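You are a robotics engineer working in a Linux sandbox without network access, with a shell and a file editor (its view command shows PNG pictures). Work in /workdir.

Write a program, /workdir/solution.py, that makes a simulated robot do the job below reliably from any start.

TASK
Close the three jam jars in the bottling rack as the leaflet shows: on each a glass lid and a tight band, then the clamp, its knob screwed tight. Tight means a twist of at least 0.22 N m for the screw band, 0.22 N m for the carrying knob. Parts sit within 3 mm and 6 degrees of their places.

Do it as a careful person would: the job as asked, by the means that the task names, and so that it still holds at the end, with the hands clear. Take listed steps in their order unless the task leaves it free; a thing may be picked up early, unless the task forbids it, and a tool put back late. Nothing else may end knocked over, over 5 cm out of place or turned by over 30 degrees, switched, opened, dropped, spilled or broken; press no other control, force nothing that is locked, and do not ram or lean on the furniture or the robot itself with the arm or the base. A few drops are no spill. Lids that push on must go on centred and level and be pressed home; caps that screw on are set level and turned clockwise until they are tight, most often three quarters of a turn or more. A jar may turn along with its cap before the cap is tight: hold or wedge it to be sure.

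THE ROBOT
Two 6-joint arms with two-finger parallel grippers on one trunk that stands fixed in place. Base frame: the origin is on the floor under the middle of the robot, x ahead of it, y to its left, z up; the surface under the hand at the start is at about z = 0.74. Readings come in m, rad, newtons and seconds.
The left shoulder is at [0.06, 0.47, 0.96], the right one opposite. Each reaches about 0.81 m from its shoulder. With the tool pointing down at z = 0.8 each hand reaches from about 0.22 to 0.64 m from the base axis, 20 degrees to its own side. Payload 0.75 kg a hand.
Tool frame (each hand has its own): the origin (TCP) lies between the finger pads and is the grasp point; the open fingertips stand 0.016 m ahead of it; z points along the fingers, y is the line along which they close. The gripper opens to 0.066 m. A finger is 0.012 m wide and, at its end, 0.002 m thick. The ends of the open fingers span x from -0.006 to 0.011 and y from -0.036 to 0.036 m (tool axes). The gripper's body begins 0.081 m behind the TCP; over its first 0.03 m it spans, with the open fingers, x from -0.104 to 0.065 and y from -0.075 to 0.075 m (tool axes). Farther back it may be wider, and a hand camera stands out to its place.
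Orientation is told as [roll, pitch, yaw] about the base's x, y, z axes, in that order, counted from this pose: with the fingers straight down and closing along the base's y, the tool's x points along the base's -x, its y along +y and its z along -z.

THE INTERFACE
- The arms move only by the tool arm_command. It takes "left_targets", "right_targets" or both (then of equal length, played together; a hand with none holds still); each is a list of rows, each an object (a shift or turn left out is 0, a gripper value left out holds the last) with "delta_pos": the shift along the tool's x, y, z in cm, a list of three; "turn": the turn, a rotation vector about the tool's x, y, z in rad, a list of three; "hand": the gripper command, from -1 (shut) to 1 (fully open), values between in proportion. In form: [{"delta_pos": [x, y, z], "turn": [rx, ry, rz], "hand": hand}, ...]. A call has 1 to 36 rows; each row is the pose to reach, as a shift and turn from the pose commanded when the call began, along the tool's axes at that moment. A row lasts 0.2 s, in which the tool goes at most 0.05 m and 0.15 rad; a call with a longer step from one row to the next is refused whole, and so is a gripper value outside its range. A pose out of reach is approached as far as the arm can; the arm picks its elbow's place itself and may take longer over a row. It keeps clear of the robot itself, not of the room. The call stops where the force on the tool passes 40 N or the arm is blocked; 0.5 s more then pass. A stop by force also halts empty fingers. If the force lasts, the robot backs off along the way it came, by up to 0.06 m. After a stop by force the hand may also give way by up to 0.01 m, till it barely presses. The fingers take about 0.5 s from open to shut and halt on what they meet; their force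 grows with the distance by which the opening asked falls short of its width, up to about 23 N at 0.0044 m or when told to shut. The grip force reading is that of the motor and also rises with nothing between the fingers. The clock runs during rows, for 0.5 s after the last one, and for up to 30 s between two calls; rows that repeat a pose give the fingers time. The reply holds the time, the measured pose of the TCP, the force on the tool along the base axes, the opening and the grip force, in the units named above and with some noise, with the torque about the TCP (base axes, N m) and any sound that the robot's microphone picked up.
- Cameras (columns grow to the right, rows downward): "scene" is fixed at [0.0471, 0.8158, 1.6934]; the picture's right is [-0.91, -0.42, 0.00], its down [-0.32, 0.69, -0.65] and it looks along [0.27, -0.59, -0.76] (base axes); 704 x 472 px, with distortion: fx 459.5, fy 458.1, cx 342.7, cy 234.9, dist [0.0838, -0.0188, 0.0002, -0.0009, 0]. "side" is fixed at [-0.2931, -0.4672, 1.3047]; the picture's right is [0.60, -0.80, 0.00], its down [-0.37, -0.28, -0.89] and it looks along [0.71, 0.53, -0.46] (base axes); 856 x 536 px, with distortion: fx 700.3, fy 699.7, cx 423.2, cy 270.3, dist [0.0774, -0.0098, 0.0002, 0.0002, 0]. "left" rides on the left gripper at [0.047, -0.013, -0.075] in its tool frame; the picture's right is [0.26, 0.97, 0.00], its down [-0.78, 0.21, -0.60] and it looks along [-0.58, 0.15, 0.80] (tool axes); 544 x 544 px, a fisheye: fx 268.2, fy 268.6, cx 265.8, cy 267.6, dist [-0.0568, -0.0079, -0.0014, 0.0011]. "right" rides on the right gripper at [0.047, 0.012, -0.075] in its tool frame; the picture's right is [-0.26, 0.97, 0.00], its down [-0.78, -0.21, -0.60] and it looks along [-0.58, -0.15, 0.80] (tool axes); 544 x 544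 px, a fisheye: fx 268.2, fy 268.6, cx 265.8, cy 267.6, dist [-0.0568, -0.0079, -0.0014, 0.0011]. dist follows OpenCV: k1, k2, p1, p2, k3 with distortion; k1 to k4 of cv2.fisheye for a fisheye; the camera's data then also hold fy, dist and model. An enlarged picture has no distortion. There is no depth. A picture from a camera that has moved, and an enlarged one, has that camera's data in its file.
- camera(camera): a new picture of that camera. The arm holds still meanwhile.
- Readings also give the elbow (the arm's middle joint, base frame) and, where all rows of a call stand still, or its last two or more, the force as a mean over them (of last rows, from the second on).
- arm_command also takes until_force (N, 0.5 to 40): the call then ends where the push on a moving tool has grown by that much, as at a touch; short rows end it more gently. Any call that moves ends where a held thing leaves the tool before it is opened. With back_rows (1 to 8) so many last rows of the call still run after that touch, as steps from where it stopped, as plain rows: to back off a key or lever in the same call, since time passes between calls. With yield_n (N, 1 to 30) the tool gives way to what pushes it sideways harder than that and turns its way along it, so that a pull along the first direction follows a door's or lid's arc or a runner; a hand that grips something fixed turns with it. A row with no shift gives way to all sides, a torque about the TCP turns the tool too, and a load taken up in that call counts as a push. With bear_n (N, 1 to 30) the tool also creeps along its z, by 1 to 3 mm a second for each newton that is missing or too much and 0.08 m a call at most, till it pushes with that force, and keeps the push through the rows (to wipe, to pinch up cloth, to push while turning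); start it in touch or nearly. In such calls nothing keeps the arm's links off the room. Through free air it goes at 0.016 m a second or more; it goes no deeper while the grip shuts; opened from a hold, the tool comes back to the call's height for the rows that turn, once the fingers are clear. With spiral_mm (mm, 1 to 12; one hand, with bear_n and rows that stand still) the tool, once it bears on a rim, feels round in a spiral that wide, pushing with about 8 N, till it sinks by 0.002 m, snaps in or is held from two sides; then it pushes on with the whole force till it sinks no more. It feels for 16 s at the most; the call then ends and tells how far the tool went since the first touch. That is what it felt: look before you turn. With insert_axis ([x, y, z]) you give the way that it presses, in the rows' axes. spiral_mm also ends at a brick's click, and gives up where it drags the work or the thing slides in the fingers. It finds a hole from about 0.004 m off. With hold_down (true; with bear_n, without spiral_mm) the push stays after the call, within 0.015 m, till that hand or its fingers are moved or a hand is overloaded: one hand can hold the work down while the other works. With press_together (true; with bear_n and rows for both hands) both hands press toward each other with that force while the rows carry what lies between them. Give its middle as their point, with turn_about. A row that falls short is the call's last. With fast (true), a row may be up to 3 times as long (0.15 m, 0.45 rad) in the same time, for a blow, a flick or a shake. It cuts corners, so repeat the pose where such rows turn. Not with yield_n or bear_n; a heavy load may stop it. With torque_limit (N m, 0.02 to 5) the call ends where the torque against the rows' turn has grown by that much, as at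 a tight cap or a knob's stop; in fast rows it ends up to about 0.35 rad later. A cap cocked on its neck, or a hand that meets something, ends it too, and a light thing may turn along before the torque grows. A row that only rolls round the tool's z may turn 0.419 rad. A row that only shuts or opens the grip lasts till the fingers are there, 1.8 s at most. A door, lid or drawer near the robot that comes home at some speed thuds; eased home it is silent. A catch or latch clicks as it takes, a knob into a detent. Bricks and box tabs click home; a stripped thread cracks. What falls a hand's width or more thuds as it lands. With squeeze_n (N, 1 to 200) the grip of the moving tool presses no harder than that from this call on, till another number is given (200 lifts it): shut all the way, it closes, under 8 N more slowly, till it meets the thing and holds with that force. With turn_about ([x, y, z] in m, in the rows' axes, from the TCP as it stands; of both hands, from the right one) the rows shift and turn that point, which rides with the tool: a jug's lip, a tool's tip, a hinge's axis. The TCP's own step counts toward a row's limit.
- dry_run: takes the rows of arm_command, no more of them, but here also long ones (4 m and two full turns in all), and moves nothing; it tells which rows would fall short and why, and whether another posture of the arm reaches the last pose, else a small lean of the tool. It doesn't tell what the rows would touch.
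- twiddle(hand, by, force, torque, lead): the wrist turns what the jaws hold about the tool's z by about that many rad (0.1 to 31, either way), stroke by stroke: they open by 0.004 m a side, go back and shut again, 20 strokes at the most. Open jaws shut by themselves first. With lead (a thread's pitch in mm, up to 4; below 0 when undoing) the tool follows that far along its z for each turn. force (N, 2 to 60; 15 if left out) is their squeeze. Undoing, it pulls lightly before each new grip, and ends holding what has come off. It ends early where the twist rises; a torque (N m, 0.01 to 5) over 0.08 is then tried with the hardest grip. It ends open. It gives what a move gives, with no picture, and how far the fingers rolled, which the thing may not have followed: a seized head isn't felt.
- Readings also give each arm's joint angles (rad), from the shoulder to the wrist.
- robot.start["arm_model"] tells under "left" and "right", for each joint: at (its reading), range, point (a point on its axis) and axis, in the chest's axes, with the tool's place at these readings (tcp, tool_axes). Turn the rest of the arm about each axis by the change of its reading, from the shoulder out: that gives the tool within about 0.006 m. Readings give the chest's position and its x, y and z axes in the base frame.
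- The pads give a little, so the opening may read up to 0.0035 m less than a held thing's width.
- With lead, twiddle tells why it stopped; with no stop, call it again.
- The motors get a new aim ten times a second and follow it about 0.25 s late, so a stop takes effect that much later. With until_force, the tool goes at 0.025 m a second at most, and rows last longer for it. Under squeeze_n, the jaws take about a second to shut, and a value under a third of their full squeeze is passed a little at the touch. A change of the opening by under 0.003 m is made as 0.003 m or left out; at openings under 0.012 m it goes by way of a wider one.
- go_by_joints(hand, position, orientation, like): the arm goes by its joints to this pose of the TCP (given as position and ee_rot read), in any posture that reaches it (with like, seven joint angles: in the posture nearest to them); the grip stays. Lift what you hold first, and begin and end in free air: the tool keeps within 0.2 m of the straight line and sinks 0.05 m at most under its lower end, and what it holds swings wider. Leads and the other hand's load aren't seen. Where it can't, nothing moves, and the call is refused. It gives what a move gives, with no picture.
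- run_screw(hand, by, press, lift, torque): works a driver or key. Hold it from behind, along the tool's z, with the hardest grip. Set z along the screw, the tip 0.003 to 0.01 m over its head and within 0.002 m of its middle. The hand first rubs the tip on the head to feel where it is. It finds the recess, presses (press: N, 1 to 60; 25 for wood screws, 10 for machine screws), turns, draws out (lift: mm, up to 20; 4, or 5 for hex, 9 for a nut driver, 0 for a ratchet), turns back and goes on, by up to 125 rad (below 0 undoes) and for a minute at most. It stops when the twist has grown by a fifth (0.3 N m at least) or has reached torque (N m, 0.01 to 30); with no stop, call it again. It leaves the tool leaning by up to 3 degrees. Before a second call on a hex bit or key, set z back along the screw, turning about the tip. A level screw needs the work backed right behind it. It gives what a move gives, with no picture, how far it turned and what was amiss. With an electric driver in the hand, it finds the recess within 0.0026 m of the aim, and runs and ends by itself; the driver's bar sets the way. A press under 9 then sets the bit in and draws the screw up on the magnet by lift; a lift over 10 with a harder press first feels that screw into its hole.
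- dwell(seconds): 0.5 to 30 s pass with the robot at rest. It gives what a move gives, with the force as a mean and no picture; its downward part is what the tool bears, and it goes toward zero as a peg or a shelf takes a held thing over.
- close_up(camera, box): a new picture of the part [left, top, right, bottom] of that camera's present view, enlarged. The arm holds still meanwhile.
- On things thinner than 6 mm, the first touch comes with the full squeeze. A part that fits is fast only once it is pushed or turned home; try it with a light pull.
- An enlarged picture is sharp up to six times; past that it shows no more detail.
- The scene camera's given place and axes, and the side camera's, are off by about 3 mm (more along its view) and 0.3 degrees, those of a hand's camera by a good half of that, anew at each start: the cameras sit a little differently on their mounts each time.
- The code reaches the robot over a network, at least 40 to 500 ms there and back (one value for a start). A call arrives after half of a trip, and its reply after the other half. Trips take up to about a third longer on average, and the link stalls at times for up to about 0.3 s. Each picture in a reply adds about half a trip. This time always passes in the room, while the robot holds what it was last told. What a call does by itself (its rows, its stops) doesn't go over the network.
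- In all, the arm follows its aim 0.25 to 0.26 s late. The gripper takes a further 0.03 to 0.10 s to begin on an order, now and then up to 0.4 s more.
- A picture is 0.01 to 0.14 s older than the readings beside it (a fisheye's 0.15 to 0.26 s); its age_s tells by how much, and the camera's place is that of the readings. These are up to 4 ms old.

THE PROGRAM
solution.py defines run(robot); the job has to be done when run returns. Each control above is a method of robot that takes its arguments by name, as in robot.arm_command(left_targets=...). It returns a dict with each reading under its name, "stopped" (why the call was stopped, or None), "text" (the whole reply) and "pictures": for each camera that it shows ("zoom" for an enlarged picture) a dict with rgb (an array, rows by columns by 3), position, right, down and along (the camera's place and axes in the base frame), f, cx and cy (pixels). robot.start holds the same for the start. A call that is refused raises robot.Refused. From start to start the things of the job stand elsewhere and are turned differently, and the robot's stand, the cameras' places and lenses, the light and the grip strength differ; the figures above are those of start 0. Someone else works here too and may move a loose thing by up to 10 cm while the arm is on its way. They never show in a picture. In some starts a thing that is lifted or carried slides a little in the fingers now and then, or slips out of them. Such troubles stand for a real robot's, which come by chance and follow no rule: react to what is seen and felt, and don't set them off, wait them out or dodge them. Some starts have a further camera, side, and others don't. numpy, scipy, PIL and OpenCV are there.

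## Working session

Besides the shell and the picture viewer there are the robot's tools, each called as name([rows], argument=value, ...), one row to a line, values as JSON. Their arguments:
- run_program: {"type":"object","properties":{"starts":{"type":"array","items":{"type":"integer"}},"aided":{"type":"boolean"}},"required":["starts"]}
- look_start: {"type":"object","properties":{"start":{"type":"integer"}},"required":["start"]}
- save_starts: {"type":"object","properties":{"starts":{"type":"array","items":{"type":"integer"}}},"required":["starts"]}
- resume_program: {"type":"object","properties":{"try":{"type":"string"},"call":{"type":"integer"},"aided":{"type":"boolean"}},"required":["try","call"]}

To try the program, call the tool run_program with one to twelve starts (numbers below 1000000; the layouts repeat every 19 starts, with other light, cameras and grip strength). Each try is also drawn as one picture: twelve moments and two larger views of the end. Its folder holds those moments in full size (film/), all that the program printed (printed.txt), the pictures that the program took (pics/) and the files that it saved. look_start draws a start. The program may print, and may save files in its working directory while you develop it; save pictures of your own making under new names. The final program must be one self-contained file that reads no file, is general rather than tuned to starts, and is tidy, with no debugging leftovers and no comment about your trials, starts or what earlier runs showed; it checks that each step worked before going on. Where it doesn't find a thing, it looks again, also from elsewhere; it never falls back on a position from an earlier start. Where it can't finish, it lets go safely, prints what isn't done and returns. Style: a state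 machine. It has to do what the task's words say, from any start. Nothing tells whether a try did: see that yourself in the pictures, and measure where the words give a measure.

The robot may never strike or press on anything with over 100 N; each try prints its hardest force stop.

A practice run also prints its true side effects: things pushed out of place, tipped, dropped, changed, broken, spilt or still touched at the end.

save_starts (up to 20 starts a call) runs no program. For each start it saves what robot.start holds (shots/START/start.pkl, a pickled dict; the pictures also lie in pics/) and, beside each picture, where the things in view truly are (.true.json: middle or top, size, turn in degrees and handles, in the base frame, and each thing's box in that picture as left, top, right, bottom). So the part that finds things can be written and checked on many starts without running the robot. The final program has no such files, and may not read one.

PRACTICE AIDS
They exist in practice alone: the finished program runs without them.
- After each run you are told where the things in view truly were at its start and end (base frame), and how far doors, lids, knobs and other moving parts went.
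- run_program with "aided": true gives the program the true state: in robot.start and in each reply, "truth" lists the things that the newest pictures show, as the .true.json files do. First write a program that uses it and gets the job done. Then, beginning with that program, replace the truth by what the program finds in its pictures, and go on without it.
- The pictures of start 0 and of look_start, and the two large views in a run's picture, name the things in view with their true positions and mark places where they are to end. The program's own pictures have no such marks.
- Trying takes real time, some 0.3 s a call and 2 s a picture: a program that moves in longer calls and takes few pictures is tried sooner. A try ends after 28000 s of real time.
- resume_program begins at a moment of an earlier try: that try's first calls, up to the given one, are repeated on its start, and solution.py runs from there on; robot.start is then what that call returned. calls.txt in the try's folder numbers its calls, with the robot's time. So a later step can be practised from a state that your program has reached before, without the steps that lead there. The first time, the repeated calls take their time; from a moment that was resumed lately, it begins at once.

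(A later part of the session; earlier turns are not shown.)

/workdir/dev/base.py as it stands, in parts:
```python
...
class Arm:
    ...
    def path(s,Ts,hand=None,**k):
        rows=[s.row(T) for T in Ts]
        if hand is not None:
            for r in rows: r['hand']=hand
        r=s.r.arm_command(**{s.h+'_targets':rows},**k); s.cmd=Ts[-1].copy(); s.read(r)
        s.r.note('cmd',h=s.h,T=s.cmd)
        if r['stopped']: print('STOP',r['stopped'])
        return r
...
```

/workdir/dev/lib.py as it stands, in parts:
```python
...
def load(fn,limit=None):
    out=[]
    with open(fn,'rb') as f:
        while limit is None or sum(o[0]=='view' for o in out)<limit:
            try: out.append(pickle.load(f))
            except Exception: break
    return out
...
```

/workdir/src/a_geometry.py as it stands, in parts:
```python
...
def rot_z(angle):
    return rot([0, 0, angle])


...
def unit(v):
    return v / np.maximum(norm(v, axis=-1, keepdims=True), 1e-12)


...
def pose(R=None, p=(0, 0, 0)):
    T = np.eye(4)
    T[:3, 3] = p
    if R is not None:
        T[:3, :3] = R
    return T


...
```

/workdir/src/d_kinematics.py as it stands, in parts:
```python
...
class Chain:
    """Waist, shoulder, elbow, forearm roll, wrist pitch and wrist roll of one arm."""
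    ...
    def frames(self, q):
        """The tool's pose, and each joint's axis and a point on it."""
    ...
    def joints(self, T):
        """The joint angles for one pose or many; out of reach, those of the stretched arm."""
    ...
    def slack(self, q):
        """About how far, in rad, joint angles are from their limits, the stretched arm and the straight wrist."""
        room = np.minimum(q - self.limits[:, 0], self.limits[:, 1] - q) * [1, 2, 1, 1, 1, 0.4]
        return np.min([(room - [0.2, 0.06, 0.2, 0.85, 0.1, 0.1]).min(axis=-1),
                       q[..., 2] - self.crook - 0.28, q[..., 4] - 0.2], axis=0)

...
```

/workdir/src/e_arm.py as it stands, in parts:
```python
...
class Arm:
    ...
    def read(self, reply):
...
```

```bash
cd /workdir && cat src/i_planning.py src/d_kinematics.py; ls runs/026_start450 runs/026_start450/pics | head -60; head -40 runs/026_start450/notes.txt
```

```text
# ---------------------------------------------------------------- choosing poses for the hands

CHANGE_COST, SEAT_WEIGHT = 1.2, 2.5


class Terrain:
    """Height maps, grown sideways by several margins, of the things and the robot's platform."""
    CORNER, SIZE = np.array([0.0, -0.65]), (1300, 950)
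    MARGINS, COSTS = (2, 5, 9, 15), (np.inf, 1.0, 0.4, 0.15)

    def __init__(self, board, things, failed_tools):
        self.board, self.failed_tools = board, failed_tools
        heights = np.full(self.SIZE, TABLE_Z, np.float32)
        pieces = [apply(T, solid.corners) for thing in (board, *things) for T, solid in thing.pieces()]
        for corners in sorted(pieces + [PLATFORM], key=lambda corners: corners[:, 2].max()):
            cv2.fillConvexPoly(heights, cv2.convexHull(self.cells(corners)), corners[:, 2].max())
        self.top = float(heights.max())
        self.maps = np.stack([cv2.dilate(heights, cv2.getStructuringElement(cv2.MORPH_ELLIPSE, (2 * margin + 1,) * 2))
                              for margin in self.MARGINS], axis=-1)

    def cells(self, points):
        return np.clip((points[..., :2] - self.CORNER) / MM, 0, np.subtract(self.SIZE[::-1], 1)).astype(np.int32)

    def heights(self, points):
        cells = self.cells(points)
        return self.maps[cells[..., 1], cells[..., 0]]

    def costs(self, hand, tools, opening, leeway=0):
        """How awkward each pose is for a hand: infinite where it is out of reach or would touch something."""
        slack = hand.slack(tools) + 0.12 * leeway
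        costs = np.where(slack > 0, 0.6 * np.exp(-np.abs(slack) / 0.12), np.inf)
        for failed in self.failed_tools:
            costs += 1.5 * np.exp(-(((tools - failed) / [0.4, 0.4, 0.4, 0.03]) ** 2).sum(axis=(1, 2)))
        points = hand_points(opening)
        headroom = (1.5 - 3 * leeway) * MM + (0.07 - 0.05 * leeway) * (FINGER_TIP - points[:, 2])
        for index in np.flatnonzero(slack > 0):
            placed = apply(tools[index], points)
            tight = counter_room(self.board, placed) / MM + 2 + 3 * leeway < self.MARGINS
            placed[:, 2] -= headroom
            placed = placed[placed[:, 2] < self.top]
            tight |= (self.heights(placed) > placed[:, 2:]).any(axis=0)
            costs[index] += max(itertools.compress(self.COSTS, tight), default=0)
        return costs


class Place:
    """A pose for a shape, with the cost of every grasp on it there for each hand."""

    def __init__(self, shape, T, terrain, turns=(0,), falls_to=None, is_seat=False, leeway=0):
        self.shape, self.T, self.terrain, self.turns = shape, T, terrain, turns
        self.falls_to, self.is_seat, self.leeway = falls_to, is_seat, leeway
        self.entry = shape.entry if is_seat else 3 * MM
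        self.tables = {}

    def holding_costs(self, hand, tools, opening, leeway):
        """How awkward it is to take or leave the shape here with the tool at each pose, coming from above."""
        camera_up, finger_up, tips_up = tools[:, 2, :3].T.clip(-1, 1)
        askew = 0.8 * np.arccos(-tips_up) ** 2 + 6 * finger_up ** 2 + 0.4 * camera_up.clip(0) ** 2
        within_reach = hand.slack(raised(tools, self.shape.entry + 10 * MM)) > -0.05 - 0.25 * leeway
        return np.where(within_reach, askew + self.terrain.costs(hand, tools, opening, leeway), np.inf)

    def costs(self, hand, grip, lean):
        """By spin, the least over the turns about its own axis with which the shape may lie here."""
        if (hand, grip, lean) not in self.tables:
            costs, tools = np.full(len(SPINS), np.inf), self.T @ grip.tools(lean, SPINS)
            downward = grip.allowed & (tools[:, 2, 2] < -0.25) & (np.abs(tools[:, 2, 1]) < 0.45)
            if downward.any():
                costs[downward] = self.holding_costs(hand, tools[downward], grip.opening, self.leeway)
            costs = np.resize(costs.reshape(len(self.turns), -1).min(axis=0), len(SPINS))
            self.tables[hand, grip, lean] = costs * (SEAT_WEIGHT if self.is_seat else 1)
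        return self.tables[hand, grip, lean]

    def best_turn(self, hand, opening):
        """The cost and pose of the easiest way to lay down here what the hand holds."""
        poses = self.T @ spun(SPINS[list(self.turns)])
        costs = self.holding_costs(hand, poses @ inv(hand.held.T), opening, leeway=1)
        return costs.min(), poses[np.argmin(costs)]


class Transfer:
    """The easiest way for one of the hands to take a shape from one place to another.

    grasp is the tool's pose in the shape's frame; landing is where the shape is to be set down, in the rack's frame.
    """

    def __init__(self, hands, source, target):
        self.cost, self.target = np.inf, target
        self.hand = self.grip = self.grasp = self.landing = None
        for grip, hand in itertools.product(source.shape.grips + source.shape.spare_grips * source.leeway, hands):
            for lean in grip.leans if grip.cost < self.cost else ():
                costs = source.costs(hand, grip, lean) + grip.cost
                if costs.min() < self.cost:
                    costs = costs + target.costs(hand, grip, lean)
                    if costs.min() < self.cost:
                        self.cost, self.hand, self.grip = costs.min(), hand, grip
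                        self.grasp = grip.tools(lean, [SPINS[np.argmin(costs)]])[0]
                        self.text = '%s h%.0f lean%.0f' % (hand.side, grip.height / MM, lean / DEG)  # dev


def free_spots(board, terrain, count):
    """Points of flat and empty ground on the board or before it, well spread and midway between the arms first."""
    spots = []
    for offset in itertools.product(np.arange(-0.255, 0.1, 0.025), np.arange(-0.25, 0.26, 0.025)):
        spot = board.T[:3, 3] + [*offset, 0]
        heights = [terrain.heights(spot + polygon(radius, 0, 16))[:, -1] for radius in (0, 0.025, 0.045, 0.065)]
        if np.ptp(heights[:2]) < MM and np.max(heights) < TABLE_Z + BOARD.height + MM:
            spots.append(np.r_[spot[:2], heights[0][0]])
    chosen = []
    for spot in sorted(spots, key=lambda spot: abs(spot[1]) + abs(spot[0] - 0.31)):
        if all(norm(spot - other) > 0.09 for other in chosen):
            chosen.append(spot)
    return chosen[:count]


def way_stations(shape, board, terrain):
    """Places where a shape can be left to be grasped anew: those where it ends upright, and those on its side."""
    upright, lying = [], []
    for spot in free_spots(board, terrain, 4):
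        level = Place(shape, pose(p=spot), terrain, range(len(SPINS)))
        upright.append(level)
        for R in spun(SPINS[::6])[:, :3, :3]:
            if shape.rests_on_side:
                lying.append(Place(shape, grounded(shape, R @ ON_SIDE, spot, spot[2]), terrain, shape.turns))
            if not shape.topples:
                T = grounded(shape, R @ rot_y(22 * DEG), spot, spot[2])
                upright.append(Place(shape, T, terrain, level.turns, falls_to=level))
    return upright, lying


def routes(hands, source, goal, board, changes):
    """Yields the cost and the first transfer of routes to the goal with so many changes of grasp."""
    if changes == 0:
        direct = Transfer(hands, source, goal)
        yield direct.cost, direct
        return
    upright, lying = way_stations(source.shape, board, source.terrain)

    @functools.cache
    def onward(station):
        return Transfer(hands, station.falls_to or station, goal).cost + 0.8 * bool(station.falls_to)

    for station in upright if changes == 1 else lying:
        first = Transfer(hands, source, station)
        if first.cost < np.inf:
            rest = onward(station) if changes == 1 else min(Transfer(hands, station, then).cost + onward(then)
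                                                            for then in upright)
            yield first.cost + changes * CHANGE_COST + rest, first


class Stroke:
    """The best lean and range of headings, from start down to end, for turning an upright thing clockwise.

    spin: the hand's present heading; count: the strokes made; resisted: how often in a row they met a tight thread;
    twist: what the part last put up against the hand; resistance: how long and how hard it has done so.
    """
    STEP, LONGEST = 3 * DEG, 45

    def __init__(self, hands, thing, terrain):
        self.worth, self.lean, self.grip = 0, 0, thing.shape.grips[0]
        self.opening = self.grip.width + 8 * MM
        self.count = self.resisted = self.stops = self.twist = self.resistance = 0
        self.hand = self.start = self.end = self.spin = None
        for hand, lean in itertools.product(hands, np.arange(0, 53, 4) * DEG):
            spins = heading(hand.chain.shoulder - thing.middle) + np.arange(-50, 51) * self.STEP
            costs = terrain.costs(hand, pose(p=thing.T[:3, 3]) @ self.grip.tools(lean, spins), self.opening)
            for first in np.flatnonzero(costs < np.inf):
                worst = np.maximum.accumulate(costs[first:first + self.LONGEST])
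                steps = np.arange(len(worst))
                worth = steps / (steps + 25) * np.exp(-0.8 * worst - 0.8 * lean ** 2) * (steps > 3)
                if worth.max() > self.worth:
                    self.worth, self.hand, self.lean = worth.max(), hand, lean
                    self.end, self.start = spins[first], spins[first + np.argmax(worth)]
                    self.spin = self.end
        self.moments = [0.1 + 0.25 * self.lean ** 2]

    def tool(self, thing, spin):
        return pose(p=thing.T[:3, 3]) @ self.grip.tools(self.lean, [spin])[0]

    def feel(self, moment):
        """Takes as the twist what a moment has over the joints' friction, which shows while the thread runs free."""
        self.twist = moment - np.median(self.moments)
        if self.twist < 0.15:
            self.moments.append(moment)
        steps = sum(self.twist > TIGHT_TWIST * np.array([1, 1.5, 2.3]))
        self.resistance = self.resistance + steps if self.twist > 0.08 else 0


class Lookout:
    """Poses from which a hand can look at the table, and how clearly each shows every patch of it."""

    def __init__(self, hand, board):
        self.hand = hand
        patches = TABLE_GRID[::12, ::12].reshape(-1, 3) + UP * 0.03
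        self.patches = patches[(beyond(board, patches) < [0.04, 0.11]).all(axis=1)]
        poses = []
        for offset in itertools.product(np.linspace(-0.2, 0.07, 4), np.linspace(-0.3, 0.3, 7), (0.22, 0.29)):
            point = board.T[:3, 3] + offset
            outward = rot_z(heading(point - hand.chain.shoulder))
            poses += [pose(outward @ rot_y(-lean * DEG) @ rot_z(roll * DEG) @ TOOL_DOWN, point)
                      for lean in (-15, 5, 25) for roll in range(-120, 121, 40)]
        self.poses = np.array(poses)[hand.slack(np.array(poses)) > 0.2]
        self.joints = hand.chain.joints(self.poses)
        view, shown = hand.lens, []
        view.riders = hand.riders()
        for T in self.poses:
            view.T = T @ hand.nominal_mount
            in_sight = view.sees(self.patches, margin=8 * MM) & view.shows(view.project(self.patches), 35)
            shown.append(in_sight * clarity(view.T, self.patches))
        self.shown = np.array(shown)

    def interest(self, centre, radius):
        return np.exp(-(norm((self.patches - centre)[:, :2], axis=1) / radius) ** 4)

    def next_pose(self, interest):
        """The pose, not used before, that shows most of what is of interest; that interest is then lessened."""
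        way = norm(self.joints - self.hand.arm.q, axis=1)
        best = np.argmax(self.shown @ interest * (1 - 0.04 * way) * np.minimum(way / 0.7, 1))
        interest *= 1 - 0.8 * self.shown[best]
        self.shown[best] *= 0.5
        return self.poses[best]


# ---------------------------------------------------------------- the arm's kinematics

class Chain:
    """Waist, shoulder, elbow, forearm roll, wrist pitch and wrist roll of one arm."""

    def __init__(self, start, side):
        model = start['arm_model'][side]
        points = np.array(model['point'])
        self.shoulder = points[1] @ np.array(start['chest axes']) + start['chest position']
        upper = points[3] - points[1]
        self.upper, self.fore = norm(upper), norm(points[5] - points[3])
        self.hand = norm(model['tcp'] - points[5])
        self.crook = np.arctan2(upper @ np.cross(model['axis'][1], UP), upper[2]) - model['at'][1]
        self.limits = np.delete(model['range'], 2, axis=0)
        self.senses = np.where([1, 0, 0, 1, 0, 1], np.sign(model['axis'][0][2]), 1)

    def frames(self, q):
        """The tool's pose, and each joint's axis and a point on it."""
        waist = rot_z(q[0])
        elbow = self.shoulder + waist @ rot_y(q[1] + self.crook)[:, 2] * self.upper
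        forearm = waist @ rot_y(q[1] + q[2]) @ rot_z(q[3])
        wrist = elbow + forearm[:, 2] * self.fore
        R = forearm @ rot_y(q[4]) @ rot_z(q[5])
        axes = np.array([UP, waist[:, 1], waist[:, 1], forearm[:, 2], forearm[:, 1], R[:, 2]])
        points = np.array([self.shoulder, self.shoulder, elbow, wrist, wrist, wrist])
        return pose(R, wrist + R[:, 2] * self.hand), axes, points

    def pose(self, q):
        return self.frames(q)[0]

    def jacobian(self, q):
        T, axes, points = self.frames(q)
        return np.vstack([np.cross(axes, T[:3, 3] - points).T, axes.T])

    def wrist(self, T):
        return T[..., :3, 3] - T[..., :3, 2] * self.hand - self.shoulder

    def joints(self, T):
        """The joint angles for one pose or many; out of reach, those of the stretched arm."""
        x, y, z = np.moveaxis(self.wrist(T), -1, 0)
        cosine = (x * x + y * y + z * z - self.upper ** 2 - self.fore ** 2) / (2 * self.upper * self.fore)
        waist, bend = np.arctan2(y, x), np.arccos(np.clip(cosine, -1, 1))
        fold = np.arctan2(self.fore * np.sin(bend), self.upper + self.fore * np.cos(bend))
        rise = np.arctan2(np.hypot(x, y), z) - fold
        forearm = Rotation.from_euler('ZY', np.stack([waist, rise + bend], axis=-1)).as_matrix()
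        W = np.swapaxes(forearm, -1, -2) @ T[..., :3, :3]
        return np.stack([waist, rise - self.crook, bend + self.crook, np.arctan2(W[..., 1, 2], W[..., 0, 2]),
                         np.arccos(np.clip(W[..., 2, 2], -1, 1)), np.arctan2(W[..., 2, 1], -W[..., 2, 0])], axis=-1)

    def slack(self, q):
        """About how far, in rad, joint angles are from their limits, the stretched arm and the straight wrist."""
        room = np.minimum(q - self.limits[:, 0], self.limits[:, 1] - q) * [1, 2, 1, 1, 1, 0.4]
        return np.min([(room - [0.2, 0.06, 0.2, 0.85, 0.1, 0.1]).min(axis=-1),
                       q[..., 2] - self.crook - 0.28, q[..., 4] - 0.2], axis=0)

    def within_reach(self, T):
        """The pose, leant about the fingertips where the arm would otherwise have to stretch."""
        for _ in range(30):
            wrist = self.wrist(T)
            if norm(wrist) < 0.993 * (self.upper + self.fore):
                break
            T = turned(T, rot(unit(np.cross(T[:3, 2], wrist)) * 0.008), apply(T, TIPS))
        return T

    def drawn_in(self, T):
        """The pose, shifted toward the shoulder till the elbow is well bent."""
        wrist = self.wrist(T)
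        return shifted(T, unit(wrist) * min(0.97 * (self.upper + self.fore) - norm(wrist), 0))
runs/026_start450:
calls.txt
film
film.png
log.pkl
notes.txt
pics
printed.txt
solution.py

runs/026_start450/pics:
000_left.json
000_left.png
000_right.json
000_right.png
000_scene.json
000_scene.png
000_side.json
000_side.png
007_scene.json
007_scene.png
008_side.json
008_side.png
013_scene.json
013_scene.png
014_side.json
014_side.png
018_scene.json
018_scene.png
019_side.json
019_side.png
023_scene.json
023_scene.png
024_side.json
024_side.png
029_scene.json
029_scene.png
030_side.json
030_side.png
034_scene.json
034_scene.png
035_side.json
035_side.png
039_scene.json
039_scene.png
040_side.json
040_side.png
044_scene.json
044_scene.png
045_side.json
045_side.png
049_scene.json
049_scene.png
050_side.json
050_side.png
054_scene.json
054_scene.png
055_side.json
055_side.png
059_scene.json
LOCATE t=0 #0
   resync #1
   resync #3
rack 0.11
rack 0.14
rack 0.11
rack 0.14
rack 0.13
rack 0.15
!!! SETBACK the rack is not in sight
RECOVER t=47 #14
LOCATE t=47 #14
rack 0.12
rack 0.14
rack 0.11
rack 0.14
rack 0.12
rack 0.14
!!! SETBACK the rack is not in sight
RECOVER t=89 #26
LOCATE t=89 #26
rack 0.12
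rack 0.14
rack 0.11
rack 0.14
rack 0.12
rack 0.14
!!! SETBACK the rack is not in sight
RECOVER t=129 #38
LOCATE t=129 #38
rack 0.12
rack 0.14
rack 0.11
rack 0.14
rack 0.12
rack 0.13
!!! SETBACK the rack is not in sight
RECOVER t=170 #50
LOCATE t=170 #50
rack 0.12
```

```bash
cd /workdir && python3 - <<'E'
import cv2, numpy as np, json
d='runs/026_start450/pics/'
rows=[]
for pair in (('000_scene','000_side'),('007_scene','008_side'),('013_scene','014_side')):
    ims=[cv2.imread(d+p+'.png') for p in pair]
    ims=[cv2.resize(i,(int(i.shape[1]*380/i.shape[0]),380)) for i in ims]
    rows.append(np.hstack(ims))
cv2.imwrite('tmp/l450.png',np.vstack(rows))
print(open(d+'000_scene.json').read()[:600]); print(open(d+'000_side.json').read()[:600])
E
```

```text
{"position": [-0.3232, 0.7801, 1.6832], "right": [-0.7085, -0.7057, 0.0], "down": [-0.4352, 0.4368, -0.7873], "along": [0.5556, -0.5578, -0.6166], "f": 632.8, "cx": 342.7, "cy": 234.9, "fy": 630.9, "dist": [0.0838, -0.0188, 0.0002, -0.0009, 0], "model": "radial", "age_s": 0.082}
{"position": [0.2405, 0.9777, 1.1363], "right": [-0.9782, -0.2075, 0.0], "down": [-0.0617, 0.2908, -0.9548], "along": [0.1981, -0.934, -0.2973], "f": 709.8, "cx": 423.2, "cy": 270.3, "fy": 709.2, "dist": [0.0774, -0.0098, 0.0002, 0.0002, 0], "model": "radial", "age_s": 0.105}
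```

View /workdir/tmp/l450.png

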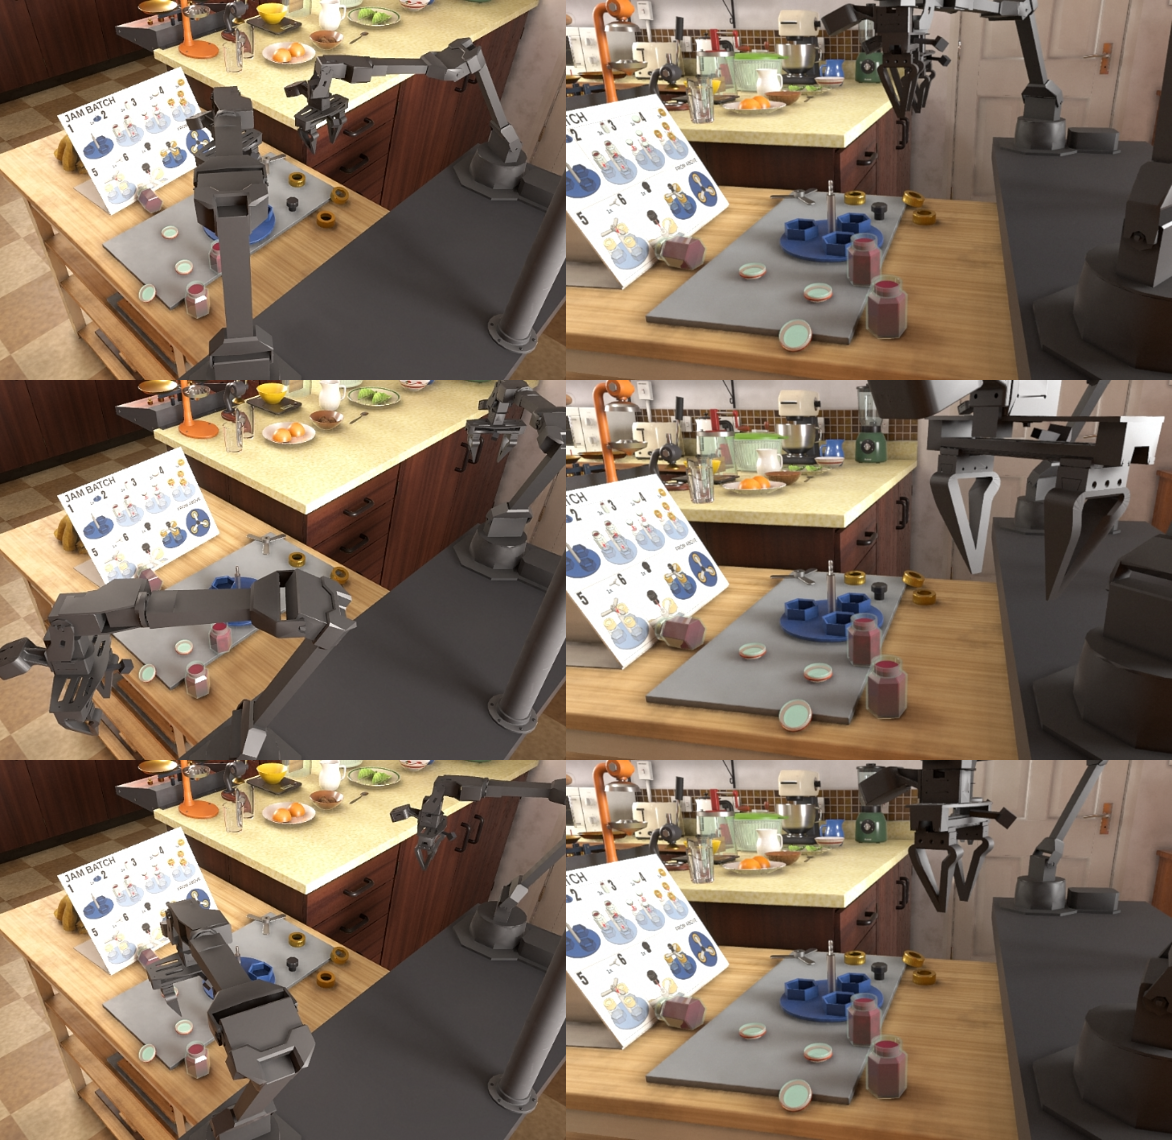

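```bash
cd /workdir && cat dev/lib.py dev/data.py dev/harness.py dev/wrapper.py | head -190; ls shots | wc -l; ls runs | wc -l
```

```text
import glob,pickle,time,sys
for _f in sorted(glob.glob('/workdir/src/*.py')): exec(compile(open(_f).read(),_f,'exec'))
from plot import panel,grid
np.set_printoptions(precision=3,suppress=True,linewidth=170)
def load(fn,limit=None):
    out=[]
    with open(fn,'rb') as f:
        while limit is None or sum(o[0]=='view' for o in out)<limit:
            try: out.append(pickle.load(f))
            except Exception: break
    return out
def rpy(a): return Rotation.from_euler('xyz',a).as_matrix()@TOOL_DOWN
NAMES={'plum jam jar':(JAR,30),'glass lid':(LID,0),'screw band':(BAND,0),'three-armed clamp':(CLAMP,90),'carrying knob':(KNOB,0),'bottling rack':(RACK,90),'preserving board':(BOARD,0)}
def true_things(tr):
    out=[]
    for t in tr:
        if t['name'] in NAMES:
            s,y=NAMES[t['name']];T=pose(rot_z((t['yaw']+y)*DEG),np.array(t['centre'])-[0,0,s.height/2])
            if s is CLAMP: T=T@pose(p=[-0.0155,0,0])
            th=Thing(s,T);th.tilt=t['tilt'];out.append(th)
    return out
def draw(view,things,others=(),S=2,crop=None,size=None):
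    tr=Trace(view,things,others,3)
    im=np.clip(view.rgb[...,::-1],0,255).astype(np.uint8);o=np.zeros(2)
    if crop is not None:
        c,h=crop;o=np.array(c)-h;S=size/(2*h);dim=(size,size)
    else: dim=(int(im.shape[1]*S),int(im.shape[0]*S))
    im=cv2.warpAffine(im,np.array([[S,0,-o[0]*S],[0,S,-o[1]*S]],float),dim,flags=cv2.INTER_CUBIC)
    if len(tr.points):
        for u,s in zip(tr.pixels,tr.support()):
            cv2.circle(im,tuple(np.round((u-o)*S*16).astype(int)),16,(0,255,0) if s>0.3 else (255,0,255),-1,cv2.LINE_AA,4)
    return im

TRUTH=[];OFFSET=np.zeros(3);LOG=[sys.stdout]
def fmt(a):
    if isinstance(a,Thing):
        o='%s%s t%.0f'%(a.shape.name,fmt(a.middle),tilt(a.T)/DEG);c=[t for t in TRUTH if t.shape is a.shape]
        if c:
            t=min(c,key=lambda t:np.linalg.norm(t.middle-a.middle));o+=' <err%s t%d'%(fmt(a.middle-t.middle-OFFSET),t.tilt)
            if a.shape in(JAR,CLAMP,RACK,BOARD) and t.tilt<20: o+=' y%.1f'%(wrap(heading(a.T[:,0])-heading(t.T[:,0]),a.shape.period or np.pi)/DEG)
            o+='>'
        return o
    if isinstance(a,np.ndarray): return '('+' '.join(('%.1f' if abs(x)<.02 else '%.0f')%(x*1e3) for x in a)+')'
    if isinstance(a,(float,np.floating)): return '%.2f'%a
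    return str(a)
REC=[None]
def record(name,**k):
    if REC[0]: REC[0].note(name,n=REC[0].n,**k)
def note(*a): print(*map(fmt,a),file=LOG[0],flush=True)
import sys; sys.path.insert(0,'/workdir/dev')
from lib import *
def views_of(run,limit=None):
    L=load(f'/workdir/runs/{run}/log.pkl',limit);start=L[0][2];out=[];last=None;scenes=[]
    for n,k,r in L:
        if n=='camera':
            last=r
            if k['camera']=='scene': scenes.append(View(r['pictures']['scene']))
        if n=='view':
            v=View(last['pictures'][k['side']]);v.rawT=v.T;v.T=k['T'];v.tag=k['tag'];v.tool=k['tool'];v.side=k['side'];v.truth=last.get('truth');v.reply=last;v.held=k['held'];v.k=k
            v.riders=[(inv(v.T)@k['tool']@T,s) for T,s in hand_solids(k['w'])];out.append(v)
    return start,out,scenes
def bgr(v): return np.clip(v.rgb[...,::-1],0,255).astype(np.uint8)
"""dev wrapper: logs every call, keeps truth for the notes, real-time limit, checkpoints."""
import os
os.environ['OMP_NUM_THREADS']=os.environ['OPENBLAS_NUM_THREADS']='1'
import sys,traceback; sys.path.insert(0,'/workdir/dev')
import lib
from lib import *
cv2.setNumThreads(1)
class Rec:
    def __init__(s,robot,limit,log=True):
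        s.r=robot; s.start=s.last=robot.start; s.Refused=robot.Refused; s.f=open('log.pkl' if log else os.devnull,'wb'); pickle.dump(('start',{},robot.start),s.f); s.n=0; s.t0=time.time(); s.limit=limit; s.clock=0; s.hook=None; s.seen(robot.start)
    def seen(s,r):
        s.clock=r.get('clock',s.clock)
        if 'truth' in r: TRUTH[:]=true_things(r['truth'])
    def note(s,name,**k): pickle.dump((name,k,None),s.f); s.f.flush()
    def checkpoint(s,job,state):
        k=[t for t in TRUTH if t.shape is RACK]
        if k and state.name=='CHOOSE' and not OFFSET.any(): OFFSET[:]=job.bench.rack.middle-k[0].middle
        if s.hook: s.hook(job,state)
    def __getattr__(s,n):
        def call(**k):
            s.n+=1
            if time.time()-s.t0>s.limit or os.path.exists('/workdir/STOP'): raise SystemExit('time limit')
            try: r=getattr(s.r,n)(**k)
            except s.Refused as e:
                pickle.dump(('refused',k,str(e)),s.f); raise
            pickle.dump((n,k,r),s.f); s.f.flush(); s.last=r; s.seen(r)
            extra=[l for l in r['text'].split('\n') if l and ('reach' in l or not l.startswith(('left','right','chest','clock','stops so','hardest press')))]
            if n not in('camera','close_up') and extra: note(' ## %d'%s.n,n,' | '.join(extra)[:160])
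            return r
        return call
def main(robot,limit=2400,hook=None):
    LOG[0]=open('notes.txt','w');r=Rec(robot,limit);r.hook=hook;REC[0]=r
    try: lib.run(r)
    except BaseException as e: note('CRASH',traceback.format_exc());print('CRASH',repr(e))
    note('END real %.0f s, clock %.0f'%(time.time()-r.t0,r.clock))
import sys,os; sys.path.insert(0,'/workdir/dev')
import harness
def run(robot): harness.main(robot,7000)
27
126
```

```bash
cd /workdir && cat src/a_geometry.py src/c_vision.py
```

```text
"""Closes three jam jars in a bottling rack: jars, glass lids, screw bands, clamp and knob, in the leaflet's order.

Things are found by fitting models of their edges to the pictures. Each hand picture that shows the rack or the board
also corrects where that hand is believed to be. The job itself is the state machine Job at the end of this file.
"""
import contextlib
import enum
import functools
import itertools

import cv2
import numpy as np
from numpy.linalg import norm
from scipy.spatial import ConvexHull
from scipy.spatial.transform import Rotation

MM = 0.001
DEG = np.pi / 180
UP = np.array([0.0, 0.0, 1.0])
TOOL_DOWN = np.diag([-1.0, 1.0, -1.0])
TABLE_Z = 0.74
SAFE_HEIGHT = TABLE_Z + 0.185
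FULL_OPENING = 0.066
FINGER_TIP = 0.016
TIPS = UP * FINGER_TIP
TIGHT_TWIST = 0.22


# ---------------------------------------------------------------- geometry

def rot(vector):
    return cv2.Rodrigues(np.asarray(vector, float))[0]


def rot_y(angle):
    return rot([0, angle, 0])


def rot_z(angle):
    return rot([0, 0, angle])


def rotvec(R):
    return Rotation.from_matrix(R).as_rotvec()


def unit(v):
    return v / np.maximum(norm(v, axis=-1, keepdims=True), 1e-12)


def wrap(angle, period=2 * np.pi):
    return (angle + period / 2) % period - period / 2


def heading(v):
    return np.arctan2(v[1], v[0])


def swing(a, b):
    """The shortest rotation that takes direction a to direction b."""
    axis = np.cross(a, b)
    return rot(unit(axis) * np.arctan2(norm(axis), np.dot(a, b)))


def pose(R=None, p=(0, 0, 0)):
    T = np.eye(4)
    T[:3, 3] = p
    if R is not None:
        T[:3, :3] = R
    return T


def spun(angles):
    poses = np.tile(np.eye(4), (len(angles), 1, 1))
    poses[:, :3, :3] = Rotation.from_rotvec(np.outer(angles, UP)).as_matrix()
    return poses


def inv(T):
    return pose(T[:3, :3].T, -T[:3, :3].T @ T[:3, 3])


def apply(T, points):
    return np.asarray(points) @ T[:3, :3].T + T[:3, 3]


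def shifted(T, shift):
    T = T.copy()
    T[..., :3, 3] += shift
    return T


def raised(T, height):
    return shifted(T, UP * height)


def turned(T, R, centre):
    return pose(R, centre - R @ centre) @ T


def tilt(T):
    return np.arccos(np.clip(T[2, 2], -1, 1))


def gap(A, B):
    """The shift and turn, in the outer axes, that lead from pose A to pose B."""
    return np.r_[B[:3, 3] - A[:3, 3], rotvec(B[:3, :3] @ A[:3, :3].T)]


def nudged(T, twist):
    return pose(rot(twist[3:]) @ T[:3, :3], T[:3, 3] + twist[:3])


def carried(twists, offset):
    """The same motions (columns), told about a point that lies an offset away."""
    return np.vstack([twists[:3] + np.cross(twists[3:].T, offset).T, twists[3:]])


def line(A, B, step, turn_step=0.12):
    """Evenly spaced poses from A (left out) to B."""
    twist = gap(A, B)
    n = int(np.ceil(max(norm(twist[:3]) / step, norm(twist[3:]) / turn_step, 1)))
    return [nudged(A, twist * (i + 1) / n) for i in range(n)]


def polygon(radius, z, corners, centre=(0, 0)):
    a = np.arange(corners) * 2 * np.pi / corners
    return np.c_[centre[0] + radius * np.cos(a), centre[1] + radius * np.sin(a), np.full(corners, z)]


class Solid:
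    """A convex piece of matter, given by its corners in millimetres."""

    def __init__(self, *corners):
        self.corners = np.vstack(corners) * MM
        planes = np.unique(ConvexHull(self.corners).equations.round(6), axis=0)
        self.normals, self.offsets = planes[:, :3], planes[:, 3]

    def surface(self, spacing):
        """Points all over it, about so far apart."""
        points = []
        for triangle in self.corners[ConvexHull(self.corners).simplices]:
            n = int(2 * np.ptp(triangle, axis=0).max() / spacing) + 1
            points.append([(i, j, n - i - j) for i in range(n + 1) for j in range(n + 1 - i)] @ triangle / n)
        points = np.vstack([self.corners, *points])
        return points[np.unique(np.rint(points / spacing), axis=0, return_index=True)[1]]

    def hides(self, points, eye, margin):
        """Which points cannot be seen from the eye, the solid being grown by the margin."""
        at_eye = self.normals @ eye + self.offsets - margin
        slope = (points - eye) @ self.normals.T
        t = -at_eye / np.where(np.abs(slope) < 1e-9, 1e-9, slope)
        enter = np.where(slope <= -1e-9, t, 0).max(axis=1)
        leave = np.where(slope > -1e-9, t, 1).min(axis=1)
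        return np.maximum(enter, 0) < np.minimum(leave, 1)


def prism(radius, z0, z1, corners=16, centre=(0, 0)):
    return Solid(polygon(radius, z0, corners, centre), polygon(radius, z1, corners, centre))


def box(xs, ys, zs):
    return np.array(list(itertools.product(xs, ys, zs)), float)


# ---------------------------------------------------------------- pictures, and fitting shapes to them

def colour_cues(rgb):
    """How blue, red, golden, dark and mint colours are, whatever the light."""
    r, g, b = np.moveaxis(np.log(rgb + 12.0), -1, 0)
    cues = [0 * r, b - r, 1.5 * r - 2.4 * g + 0.9 * b, (r + g) / 2 - b, -(r + g + b) / 3, 1.4 * g - r]
    return np.stack(cues, axis=-1)


class View:
    """A picture with its lens, its camera's pose T, and the solids that ride in front of that camera."""

    def __init__(self, picture):
        self.rgb = cv2.GaussianBlur(picture['rgb'].astype(np.float32), (0, 0), 0.6)
        u, _, vt = np.linalg.svd(np.array([picture['right'], picture['down'], picture['along']]).T)
        self.T = pose(u @ vt, picture['position'])
        self.focal = np.array([picture['f'], picture.get('fy', picture['f'])])
        self.centre = np.array([picture['cx'], picture['cy']])
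        self.dist = picture.get('dist', np.zeros(5))
        self.fisheye = picture.get('model') == 'fisheye'
        self.riders = []

    def project(self, points):
        X = (np.asarray(points) - self.T[:3, 3]) @ self.T[:3, :3]
        k = self.dist
        if self.fisheye:
            r = np.maximum(np.hypot(X[..., 0], X[..., 1]), 1e-9)
            angle = np.minimum(np.arctan2(r, X[..., 2]), 1.6)
            a2 = angle * angle
            flat = X[..., :2] * (angle * (1 + a2 * (k[0] + a2 * (k[1] + a2 * (k[2] + a2 * k[3])))) / r)[..., None]
        else:
            flat = np.clip(X[..., :2] / np.maximum(X[..., 2:], 1e-3), -1.4, 1.4)
            x, y = flat[..., 0], flat[..., 1]
            r2 = x * x + y * y
            skew = np.stack([2 * k[2] * x * y + k[3] * (r2 + 2 * x * x),
                             2 * k[3] * x * y + k[2] * (r2 + 2 * y * y)], axis=-1)
            flat = flat * (1 + r2 * (k[0] + r2 * (k[1] + r2 * k[4])))[..., None] + skew
        return flat * self.focal + self.centre

    def shows(self, pixels, border=5):
        height, width = self.rgb.shape[:2]
        inside = ((pixels > border) & (pixels < [width - 1 - border, height - 1 - border])).all(axis=-1)
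        if self.fisheye:
            inside &= norm(pixels - self.centre, axis=-1) < 1.02 * self.focal[0] - border
        return inside

    def sees(self, points, things=(), margin=1.0 * MM):
        """Which points lie in the picture and behind neither the hand nor one of the things."""
        seen = self.shows(self.project(points))
        pieces = [(self.T @ T, solid) for T, solid in self.riders] + [p for thing in things for p in thing.pieces()]
        for T, solid in pieces:
            back = inv(T)
            seen[seen] = ~solid.hides(apply(back, points[seen]), apply(back, self.T[:3, 3]), margin)
        return seen

    def sample(self, pixels):
        pixels = pixels.astype(np.float32)
        return cv2.remap(self.rgb, pixels[..., 0], pixels[..., 1], cv2.INTER_LINEAR, borderMode=cv2.BORDER_REPLICATE)

    def ring_colours(self, T, profile):
        """The colour cues on rings about the z axis of a pose."""
        return np.median(colour_cues(self.sample(self.project(apply(T, np.array(lathe(profile)) * MM)))), axis=1)


class Trace:
    """The edges that some things should show in a view, and the steps in colour found across each."""
    STEP = 0.5

    def __init__(self, view, things, others, reach):
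        self.view = view
        rows = []
        for thing in things:
            edges = thing.shape.visible_edges(apply(inv(thing.T), view.T[:3, 3]))
            edges[:, :9] = (edges[:, :9].reshape(-1, 3) @ thing.T[:3, :3].T).reshape(-1, 9)
            edges[:, :3] += thing.T[:3, 3]
            cover = [other for other in (*things, *others) if other is not thing and other.shape is not BOARD]
            rows.append(edges[view.sees(edges[:, :3], cover)])
        rows = np.vstack(rows)
        self.points = rows[:, :3]
        self.pixels = view.project(self.points)
        along = unit(view.project(self.points + rows[:, 3:6] * 1e-4) - self.pixels)
        normal = along[:, ::-1] * [1, -1]
        inward = view.project(self.points + rows[:, 6:9] * 1e-4) - self.pixels
        self.normal = normal * np.where((normal * inward).sum(axis=1) < 0, -1, 1)[:, None]
        self.offsets = np.arange(-np.ceil(reach), np.ceil(reach) + 0.1, self.STEP)
        self.strength = self.places = np.zeros((len(rows), len(self.offsets)))
        if len(rows):
            self.measure(along, rows[:, 9].astype(int))

    def measure(self, along, colours):
        steps = np.arange(-5, len(self.offsets) + 5) * self.STEP + self.offsets[0]
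        spots = self.pixels[:, None] + self.normal[:, None] * steps[:, None]
        lanes = [self.view.sample(spots + along[:, None] * side) for side in (-1, 0, 1)]
        profile = sum(lanes) / 3
        level = profile.mean(axis=2, keepdims=True)
        shade = (level + 12) / (level.mean(axis=1, keepdims=True) + 12)
        toned = (profile + 12) / np.where(colours[:, None, None] == BLUE, np.sqrt(shade), 1)
        slope = norm(toned[:, 5:-3] - toned[:, 3:-5], axis=2)
        sideways = norm(lanes[2] - lanes[0], axis=2)[:, 5:-5] / 2
        before, here, after = slope[:, :-2], slope[:, 1:-1], slope[:, 2:]
        peak = (here > before) & (here >= after)
        bend = np.maximum(2 * here - before - after, 1e-6)
        self.places = self.offsets + self.STEP * np.where(peak, (after - before) / (2 * bend), 0)
        floor = 2.0 + 0.035 * profile[:, 5:-5].mean(axis=2)
        cue = np.take_along_axis(colour_cues(profile), colours[:, None, None], axis=2)[..., 0]
        fitting = np.where(colours[:, None] == ANY, 0.7, np.clip((cue[:, 8:-2] - cue[:, 2:-8]) / 0.08, 0.1, 1))
        self.strength = peak * fitting * here ** 2 / (here ** 2 + floor ** 2 + (2 * sideways) ** 2)
        self.strength *= np.sqrt(here / (cv2.dilate(here, np.ones((1, 13))) + 1e-6))

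    def lever(self, centre, basis):
        """Pixels that each edge moves along its normal per unit of each twist (about centre) in the basis."""
        moves = basis[:, None, :3] + np.cross(basis[:, None, 3:], self.points - centre)
        return (((self.view.project(self.points + moves * 0.01) - self.pixels) * self.normal).sum(axis=2) * 100).T

    def match(self, expected, width):
        """Where each edge is found near its expected offset, and how surely."""
        odds = self.strength ** 2 * np.exp(-0.5 * ((self.places - expected[:, None]) / width) ** 2)
        total = odds.sum(axis=1)
        return (odds * self.places).sum(axis=1) / np.maximum(total, 1e-9), total / (total + 0.15)

    def support(self, width=0.9):
        return (self.strength * np.exp(-0.5 * (self.places / width) ** 2)).max(axis=1)


def freedom(shift, turn, R=np.eye(3)):
    """Twists, one standard deviation each, along and about the axes R; those of size 0 are left out."""
    sizes = np.r_[np.broadcast_to(shift, 3), np.broadcast_to(turn, 3)]
    return (np.kron(np.eye(2), R.T) * sizes[:, None])[sizes > 0]


def motion(twist, centre):
    return shifted(turned(np.eye(4), rot(twist[3:]), centre), twist[:3])


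class Fit:
    """Moves things as one, within the freedom given, till their edges lie on those in the views.

    x: the motion found, by twist of the basis; information: how well each is known; count: the edges in sight;
    quality: the share of them that is met; found: the first of the things, moved.
    """
    EDGE_NOISE = 1.5

    def __init__(self, views, things, basis, centre, others=(), widths=(3.0, 1.8, 1.0), start=None):
        self.x = np.zeros(len(basis)) if start is None else start
        self.information = np.eye(len(basis))
        for width in (*widths, None):
            twist = self.x @ basis
            moved = [thing.moved(motion(twist, centre)) for thing in things]
            self.traces = [Trace(view, moved, others, 2.5 * (width or 1) + 1) for view in views]
            if width:
                self.settle([trace.lever(centre + twist[:3], basis) for trace in self.traces], width)
        shape, T = moved[0].shape, moved[0].T
        support = np.concatenate([trace.support() * shape.likeness(trace.view, T) for trace in self.traces])
        self.count = len(support)
        self.quality = support.sum() / (self.count + 5)
        self.found = Thing(shape, T, self.quality - 0.004 * self.x @ self.x)

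    def settle(self, levers, width):
        step = np.zeros(len(self.x))
        for narrow in (1, 1, 0.8, 0.7):
            self.information, pull = np.eye(len(step)), -self.x
            for trace, lever in zip(self.traces, levers):
                found, weight = trace.match(lever @ step, width * narrow)
                weighted = lever.T * weight / (self.EDGE_NOISE * max(width, 1)) ** 2
                self.information, pull = self.information + weighted @ lever, pull + weighted @ found
            step = np.linalg.solve(self.information, pull)
        self.x = self.x + step


def search(views, things, basis, centre, others=(), tries=4):
    """The best of several fits, begun at the most promising of many poses spread over the freedom."""
    spreads = [norm(Trace(view, things, others, 1).lever(centre, basis), axis=1) for view in views]
    spread = np.percentile(np.concatenate(spreads + [[1.0]]), 80)
    blur = max(1.0, spread / 4)
    samples = np.random.default_rng(0).normal(size=(2500, len(basis)))
    samples[0] = 0
    score, count = np.zeros(len(samples)), 5
    for view in views:
        trace = Trace(view, things, others, min(3 * spread + 2, 70))
        if len(trace.points):
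            bell = np.exp(-0.5 * ((trace.offsets[:, None] - trace.offsets) / blur) ** 2)
            table = np.cbrt(trace.strength ** 3 @ bell ** 3)
            index = np.rint((trace.lever(centre, basis) @ samples.T - trace.offsets[0]) / trace.STEP).astype(int)
            score += np.take_along_axis(np.minimum(table, 1), np.clip(index, 0, len(bell) - 1), axis=1).sum(axis=0)
            count += len(table)
    score = score / count - 0.004 * (samples ** 2).sum(axis=1)
    widths = tuple(w for w in (9.0, 5.0, 3.0) if w < 2.2 * blur) + (1.8, 1.0)
    fits = []
    for _ in range(tries):
        best = samples[np.argmax(score)]
        score[norm(samples - best, axis=1) < 1] = -np.inf
        fits.append(Fit(views, things, basis, centre, others, widths, best))
    return max(fits, key=lambda fit: fit.found.merit)
```

```bash
cd /workdir && cat > dev/sight.py <<'E'
import sys,glob,json; sys.path.insert(0,'/workdir/dev')
from lib import *
cams={}
for f in glob.glob('/workdir/runs/*/pics/000_scene.json')+glob.glob('/workdir/shots/*/pics/*scene.json'):
    if 'true' in f: continue
    p=tuple(json.load(open(f))['position']);cams[p]=f.split('/')[3]
P=np.array(list(cams));print(len(P),P.min(0),P.max(0))
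start=load('/workdir/runs/026_start450/log.pkl')[0][2]
chains=[Chain(start,s) for s in('right','left')]
def arm_points(ch,out,r):
    w=rot_z(out*DEG*np.sign(ch.shoulder[1]));T=pose(w@TOOL_DOWN,ch.shoulder+w@[r,0,.07])
    q=ch.joints(T);pts=np.vstack([ch.frames(q)[2][[0,2,3]],T[:3,3]])
    return np.vstack([np.linspace(a,b,10) for a,b in zip(pts,pts[1:])]),ch.slack(q)
def clear(eye,pts):
    tg=np.array([[.495,y,.76] for y in(-.05,.025,.1)])
    return min(norm(np.cross(pts-eye,unit(t-eye)),axis=1).min() for t in tg)
sets={'old':[(45,.22),(-20,.22),(12,.22)],'b':[(45,.22),(-20,.22),(45,.42)],'c':[(45,.22),(45,.42),(-20,.22),(-55,.36)],'d':[(45,.22),(45,.45)],'e':[(45,.42)],'f':[(45,.22)],'g':[(45,.22),(45,.45),(-20,.22)]}
for n,s in sets.items():
    c=np.array([max(min(clear(e,arm_points(ch,*o)[0]) for ch in chains) for o in s) for e in P])
    o=np.argsort(c)[:6];print(n,[(list(cams.values())[i][-8:],round(c[i],3)) for i in o],(c<.1).mean())
print([arm_points(chains[0],45,r)[1] for r in(.22,.42,.45)])
import cv2
im=np.full((600,600,3),255,np.uint8)
for p in P: cv2.circle(im,(int(300-p[1]*200),int(350-p[0]*200)),3,(255,0,0),-1)
for p in([.06,.47],[.06,-.47],[.495,0]): cv2.circle(im,(int(300-p[1]*200),int(350-p[0]*200)),6,(0,0,255),-1)
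cv2.imwrite('/workdir/tmp/cams.png',im)
E
python3 dev/sight.py
```

```text
121 [-0.323 -1.123  1.331] [1.127 1.087 2.289]
old [('start450', np.float64(0.012)), ('18', np.float64(0.02)), ('24', np.float64(0.02)), ('start207', np.float64(0.036)), ('start317', np.float64(0.036)), ('start404', np.float64(0.038))] 0.2644628099173554
b [('start421', np.float64(0.007)), ('7', np.float64(0.008)), ('18', np.float64(0.02)), ('24', np.float64(0.02)), ('13', np.float64(0.03)), ('start317', np.float64(0.036))] 0.24793388429752067
c [('11', np.float64(0.096)), ('start392', np.float64(0.101)), ('7', np.float64(0.109)), ('start421', np.float64(0.11)), ('_start21', np.float64(0.111)), ('5', np.float64(0.112))] 0.008264462809917356
d [('24', np.float64(0.006)), ('7', np.float64(0.009)), ('18', np.float64(0.01)), ('start421', np.float64(0.01)), ('start317', np.float64(0.014)), ('start404', np.float64(0.014))] 0.24793388429752067
e [('24', np.float64(0.003)), ('7', np.float64(0.004)), ('start421', np.float64(0.006)), ('_start97', np.float64(0.006)), ('start303', np.float64(0.006)), ('start306', np.float64(0.006))] 0.33884297520661155
f [('24', np.float64(0.002)), ('7', np.float64(0.003)), ('start421', np.float64(0.006)), ('18', np.float64(0.007)), ('start450', np.float64(0.008)), ('start317', np.float64(0.01))] 0.2727272727272727
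g [('7', np.float64(0.009)), ('start421', np.float64(0.01)), ('18', np.float64(0.02)), ('24', np.float64(0.02)), ('13', np.float64(0.027)), ('start317', np.float64(0.036))] 0.2396694214876033
[np.float64(0.6143674406583645), np.float64(0.5667079343353857), np.float64(0.5177006892105612)]
```

View /workdir/tmp/cams.png

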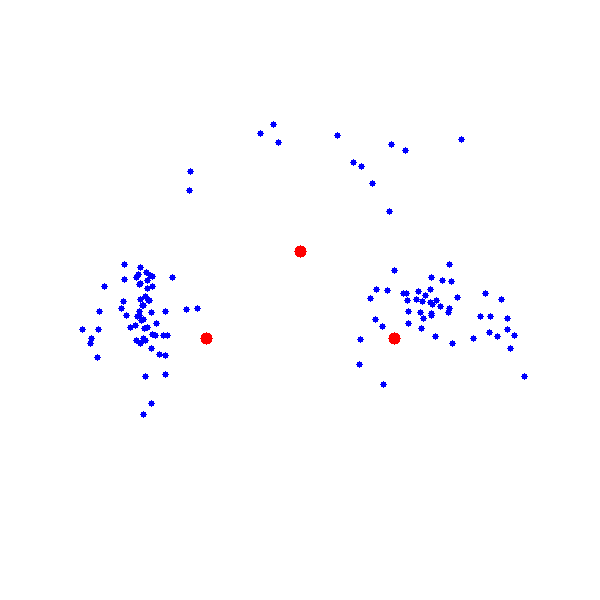

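```bash
cd /workdir && cat >> dev/sight.py <<'E'
rng=np.random.default_rng(0)
P=np.vstack([P]+[P+rng.normal(size=P.shape)*[.1,.08,.1] for _ in range(4)]);P=np.vstack([P,P*[1,-1,1]])
cands=[(o,r) for o in(-70,-55,-40,-20,0,12,30,45) for r in(.22,.3,.36,.42) if .47+r*np.sin(o*DEG)>.17]
pts={c:np.vstack([arm_points(ch,*c)[0] for ch in chains]) for c in cands}
C=np.array([[clear(e,pts[c]) for e in P] for c in cands])
for k in(1,2,3,4):
    best=sorted(itertools.combinations(range(len(cands)),k),key=lambda s:(np.clip(.14-C[list(s)].max(0),0,1)**2).sum())[:3]
    for s in best: m=C[list(s)].max(0);print([cands[i] for i in s],m.min().round(3),(m<.1).mean().round(3),(m<.08).mean().round(3))
E
python3 dev/sight.py | tail -12
```

```text
[(-70, 0.22)] 0.001 0.076 0.058
[(-70, 0.3)] 0.002 0.089 0.067
[(-55, 0.22)] 0.003 0.164 0.111
[(-70, 0.3), (45, 0.42)] 0.027 0.031 0.023
[(-70, 0.22), (45, 0.42)] 0.024 0.033 0.022
[(-70, 0.3), (30, 0.42)] 0.019 0.033 0.024
[(-70, 0.3), (12, 0.22), (45, 0.42)] 0.041 0.031 0.019
[(-70, 0.3), (30, 0.22), (45, 0.42)] 0.041 0.03 0.021
[(-70, 0.22), (12, 0.22), (45, 0.42)] 0.036 0.033 0.018
[(-70, 0.22), (-70, 0.3), (12, 0.22), (45, 0.42)] 0.041 0.03 0.017
[(-70, 0.22), (-70, 0.3), (30, 0.22), (45, 0.42)] 0.041 0.029 0.02
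[(-70, 0.3), (12, 0.22), (30, 0.22), (45, 0.42)] 0.041 0.03 0.019
```

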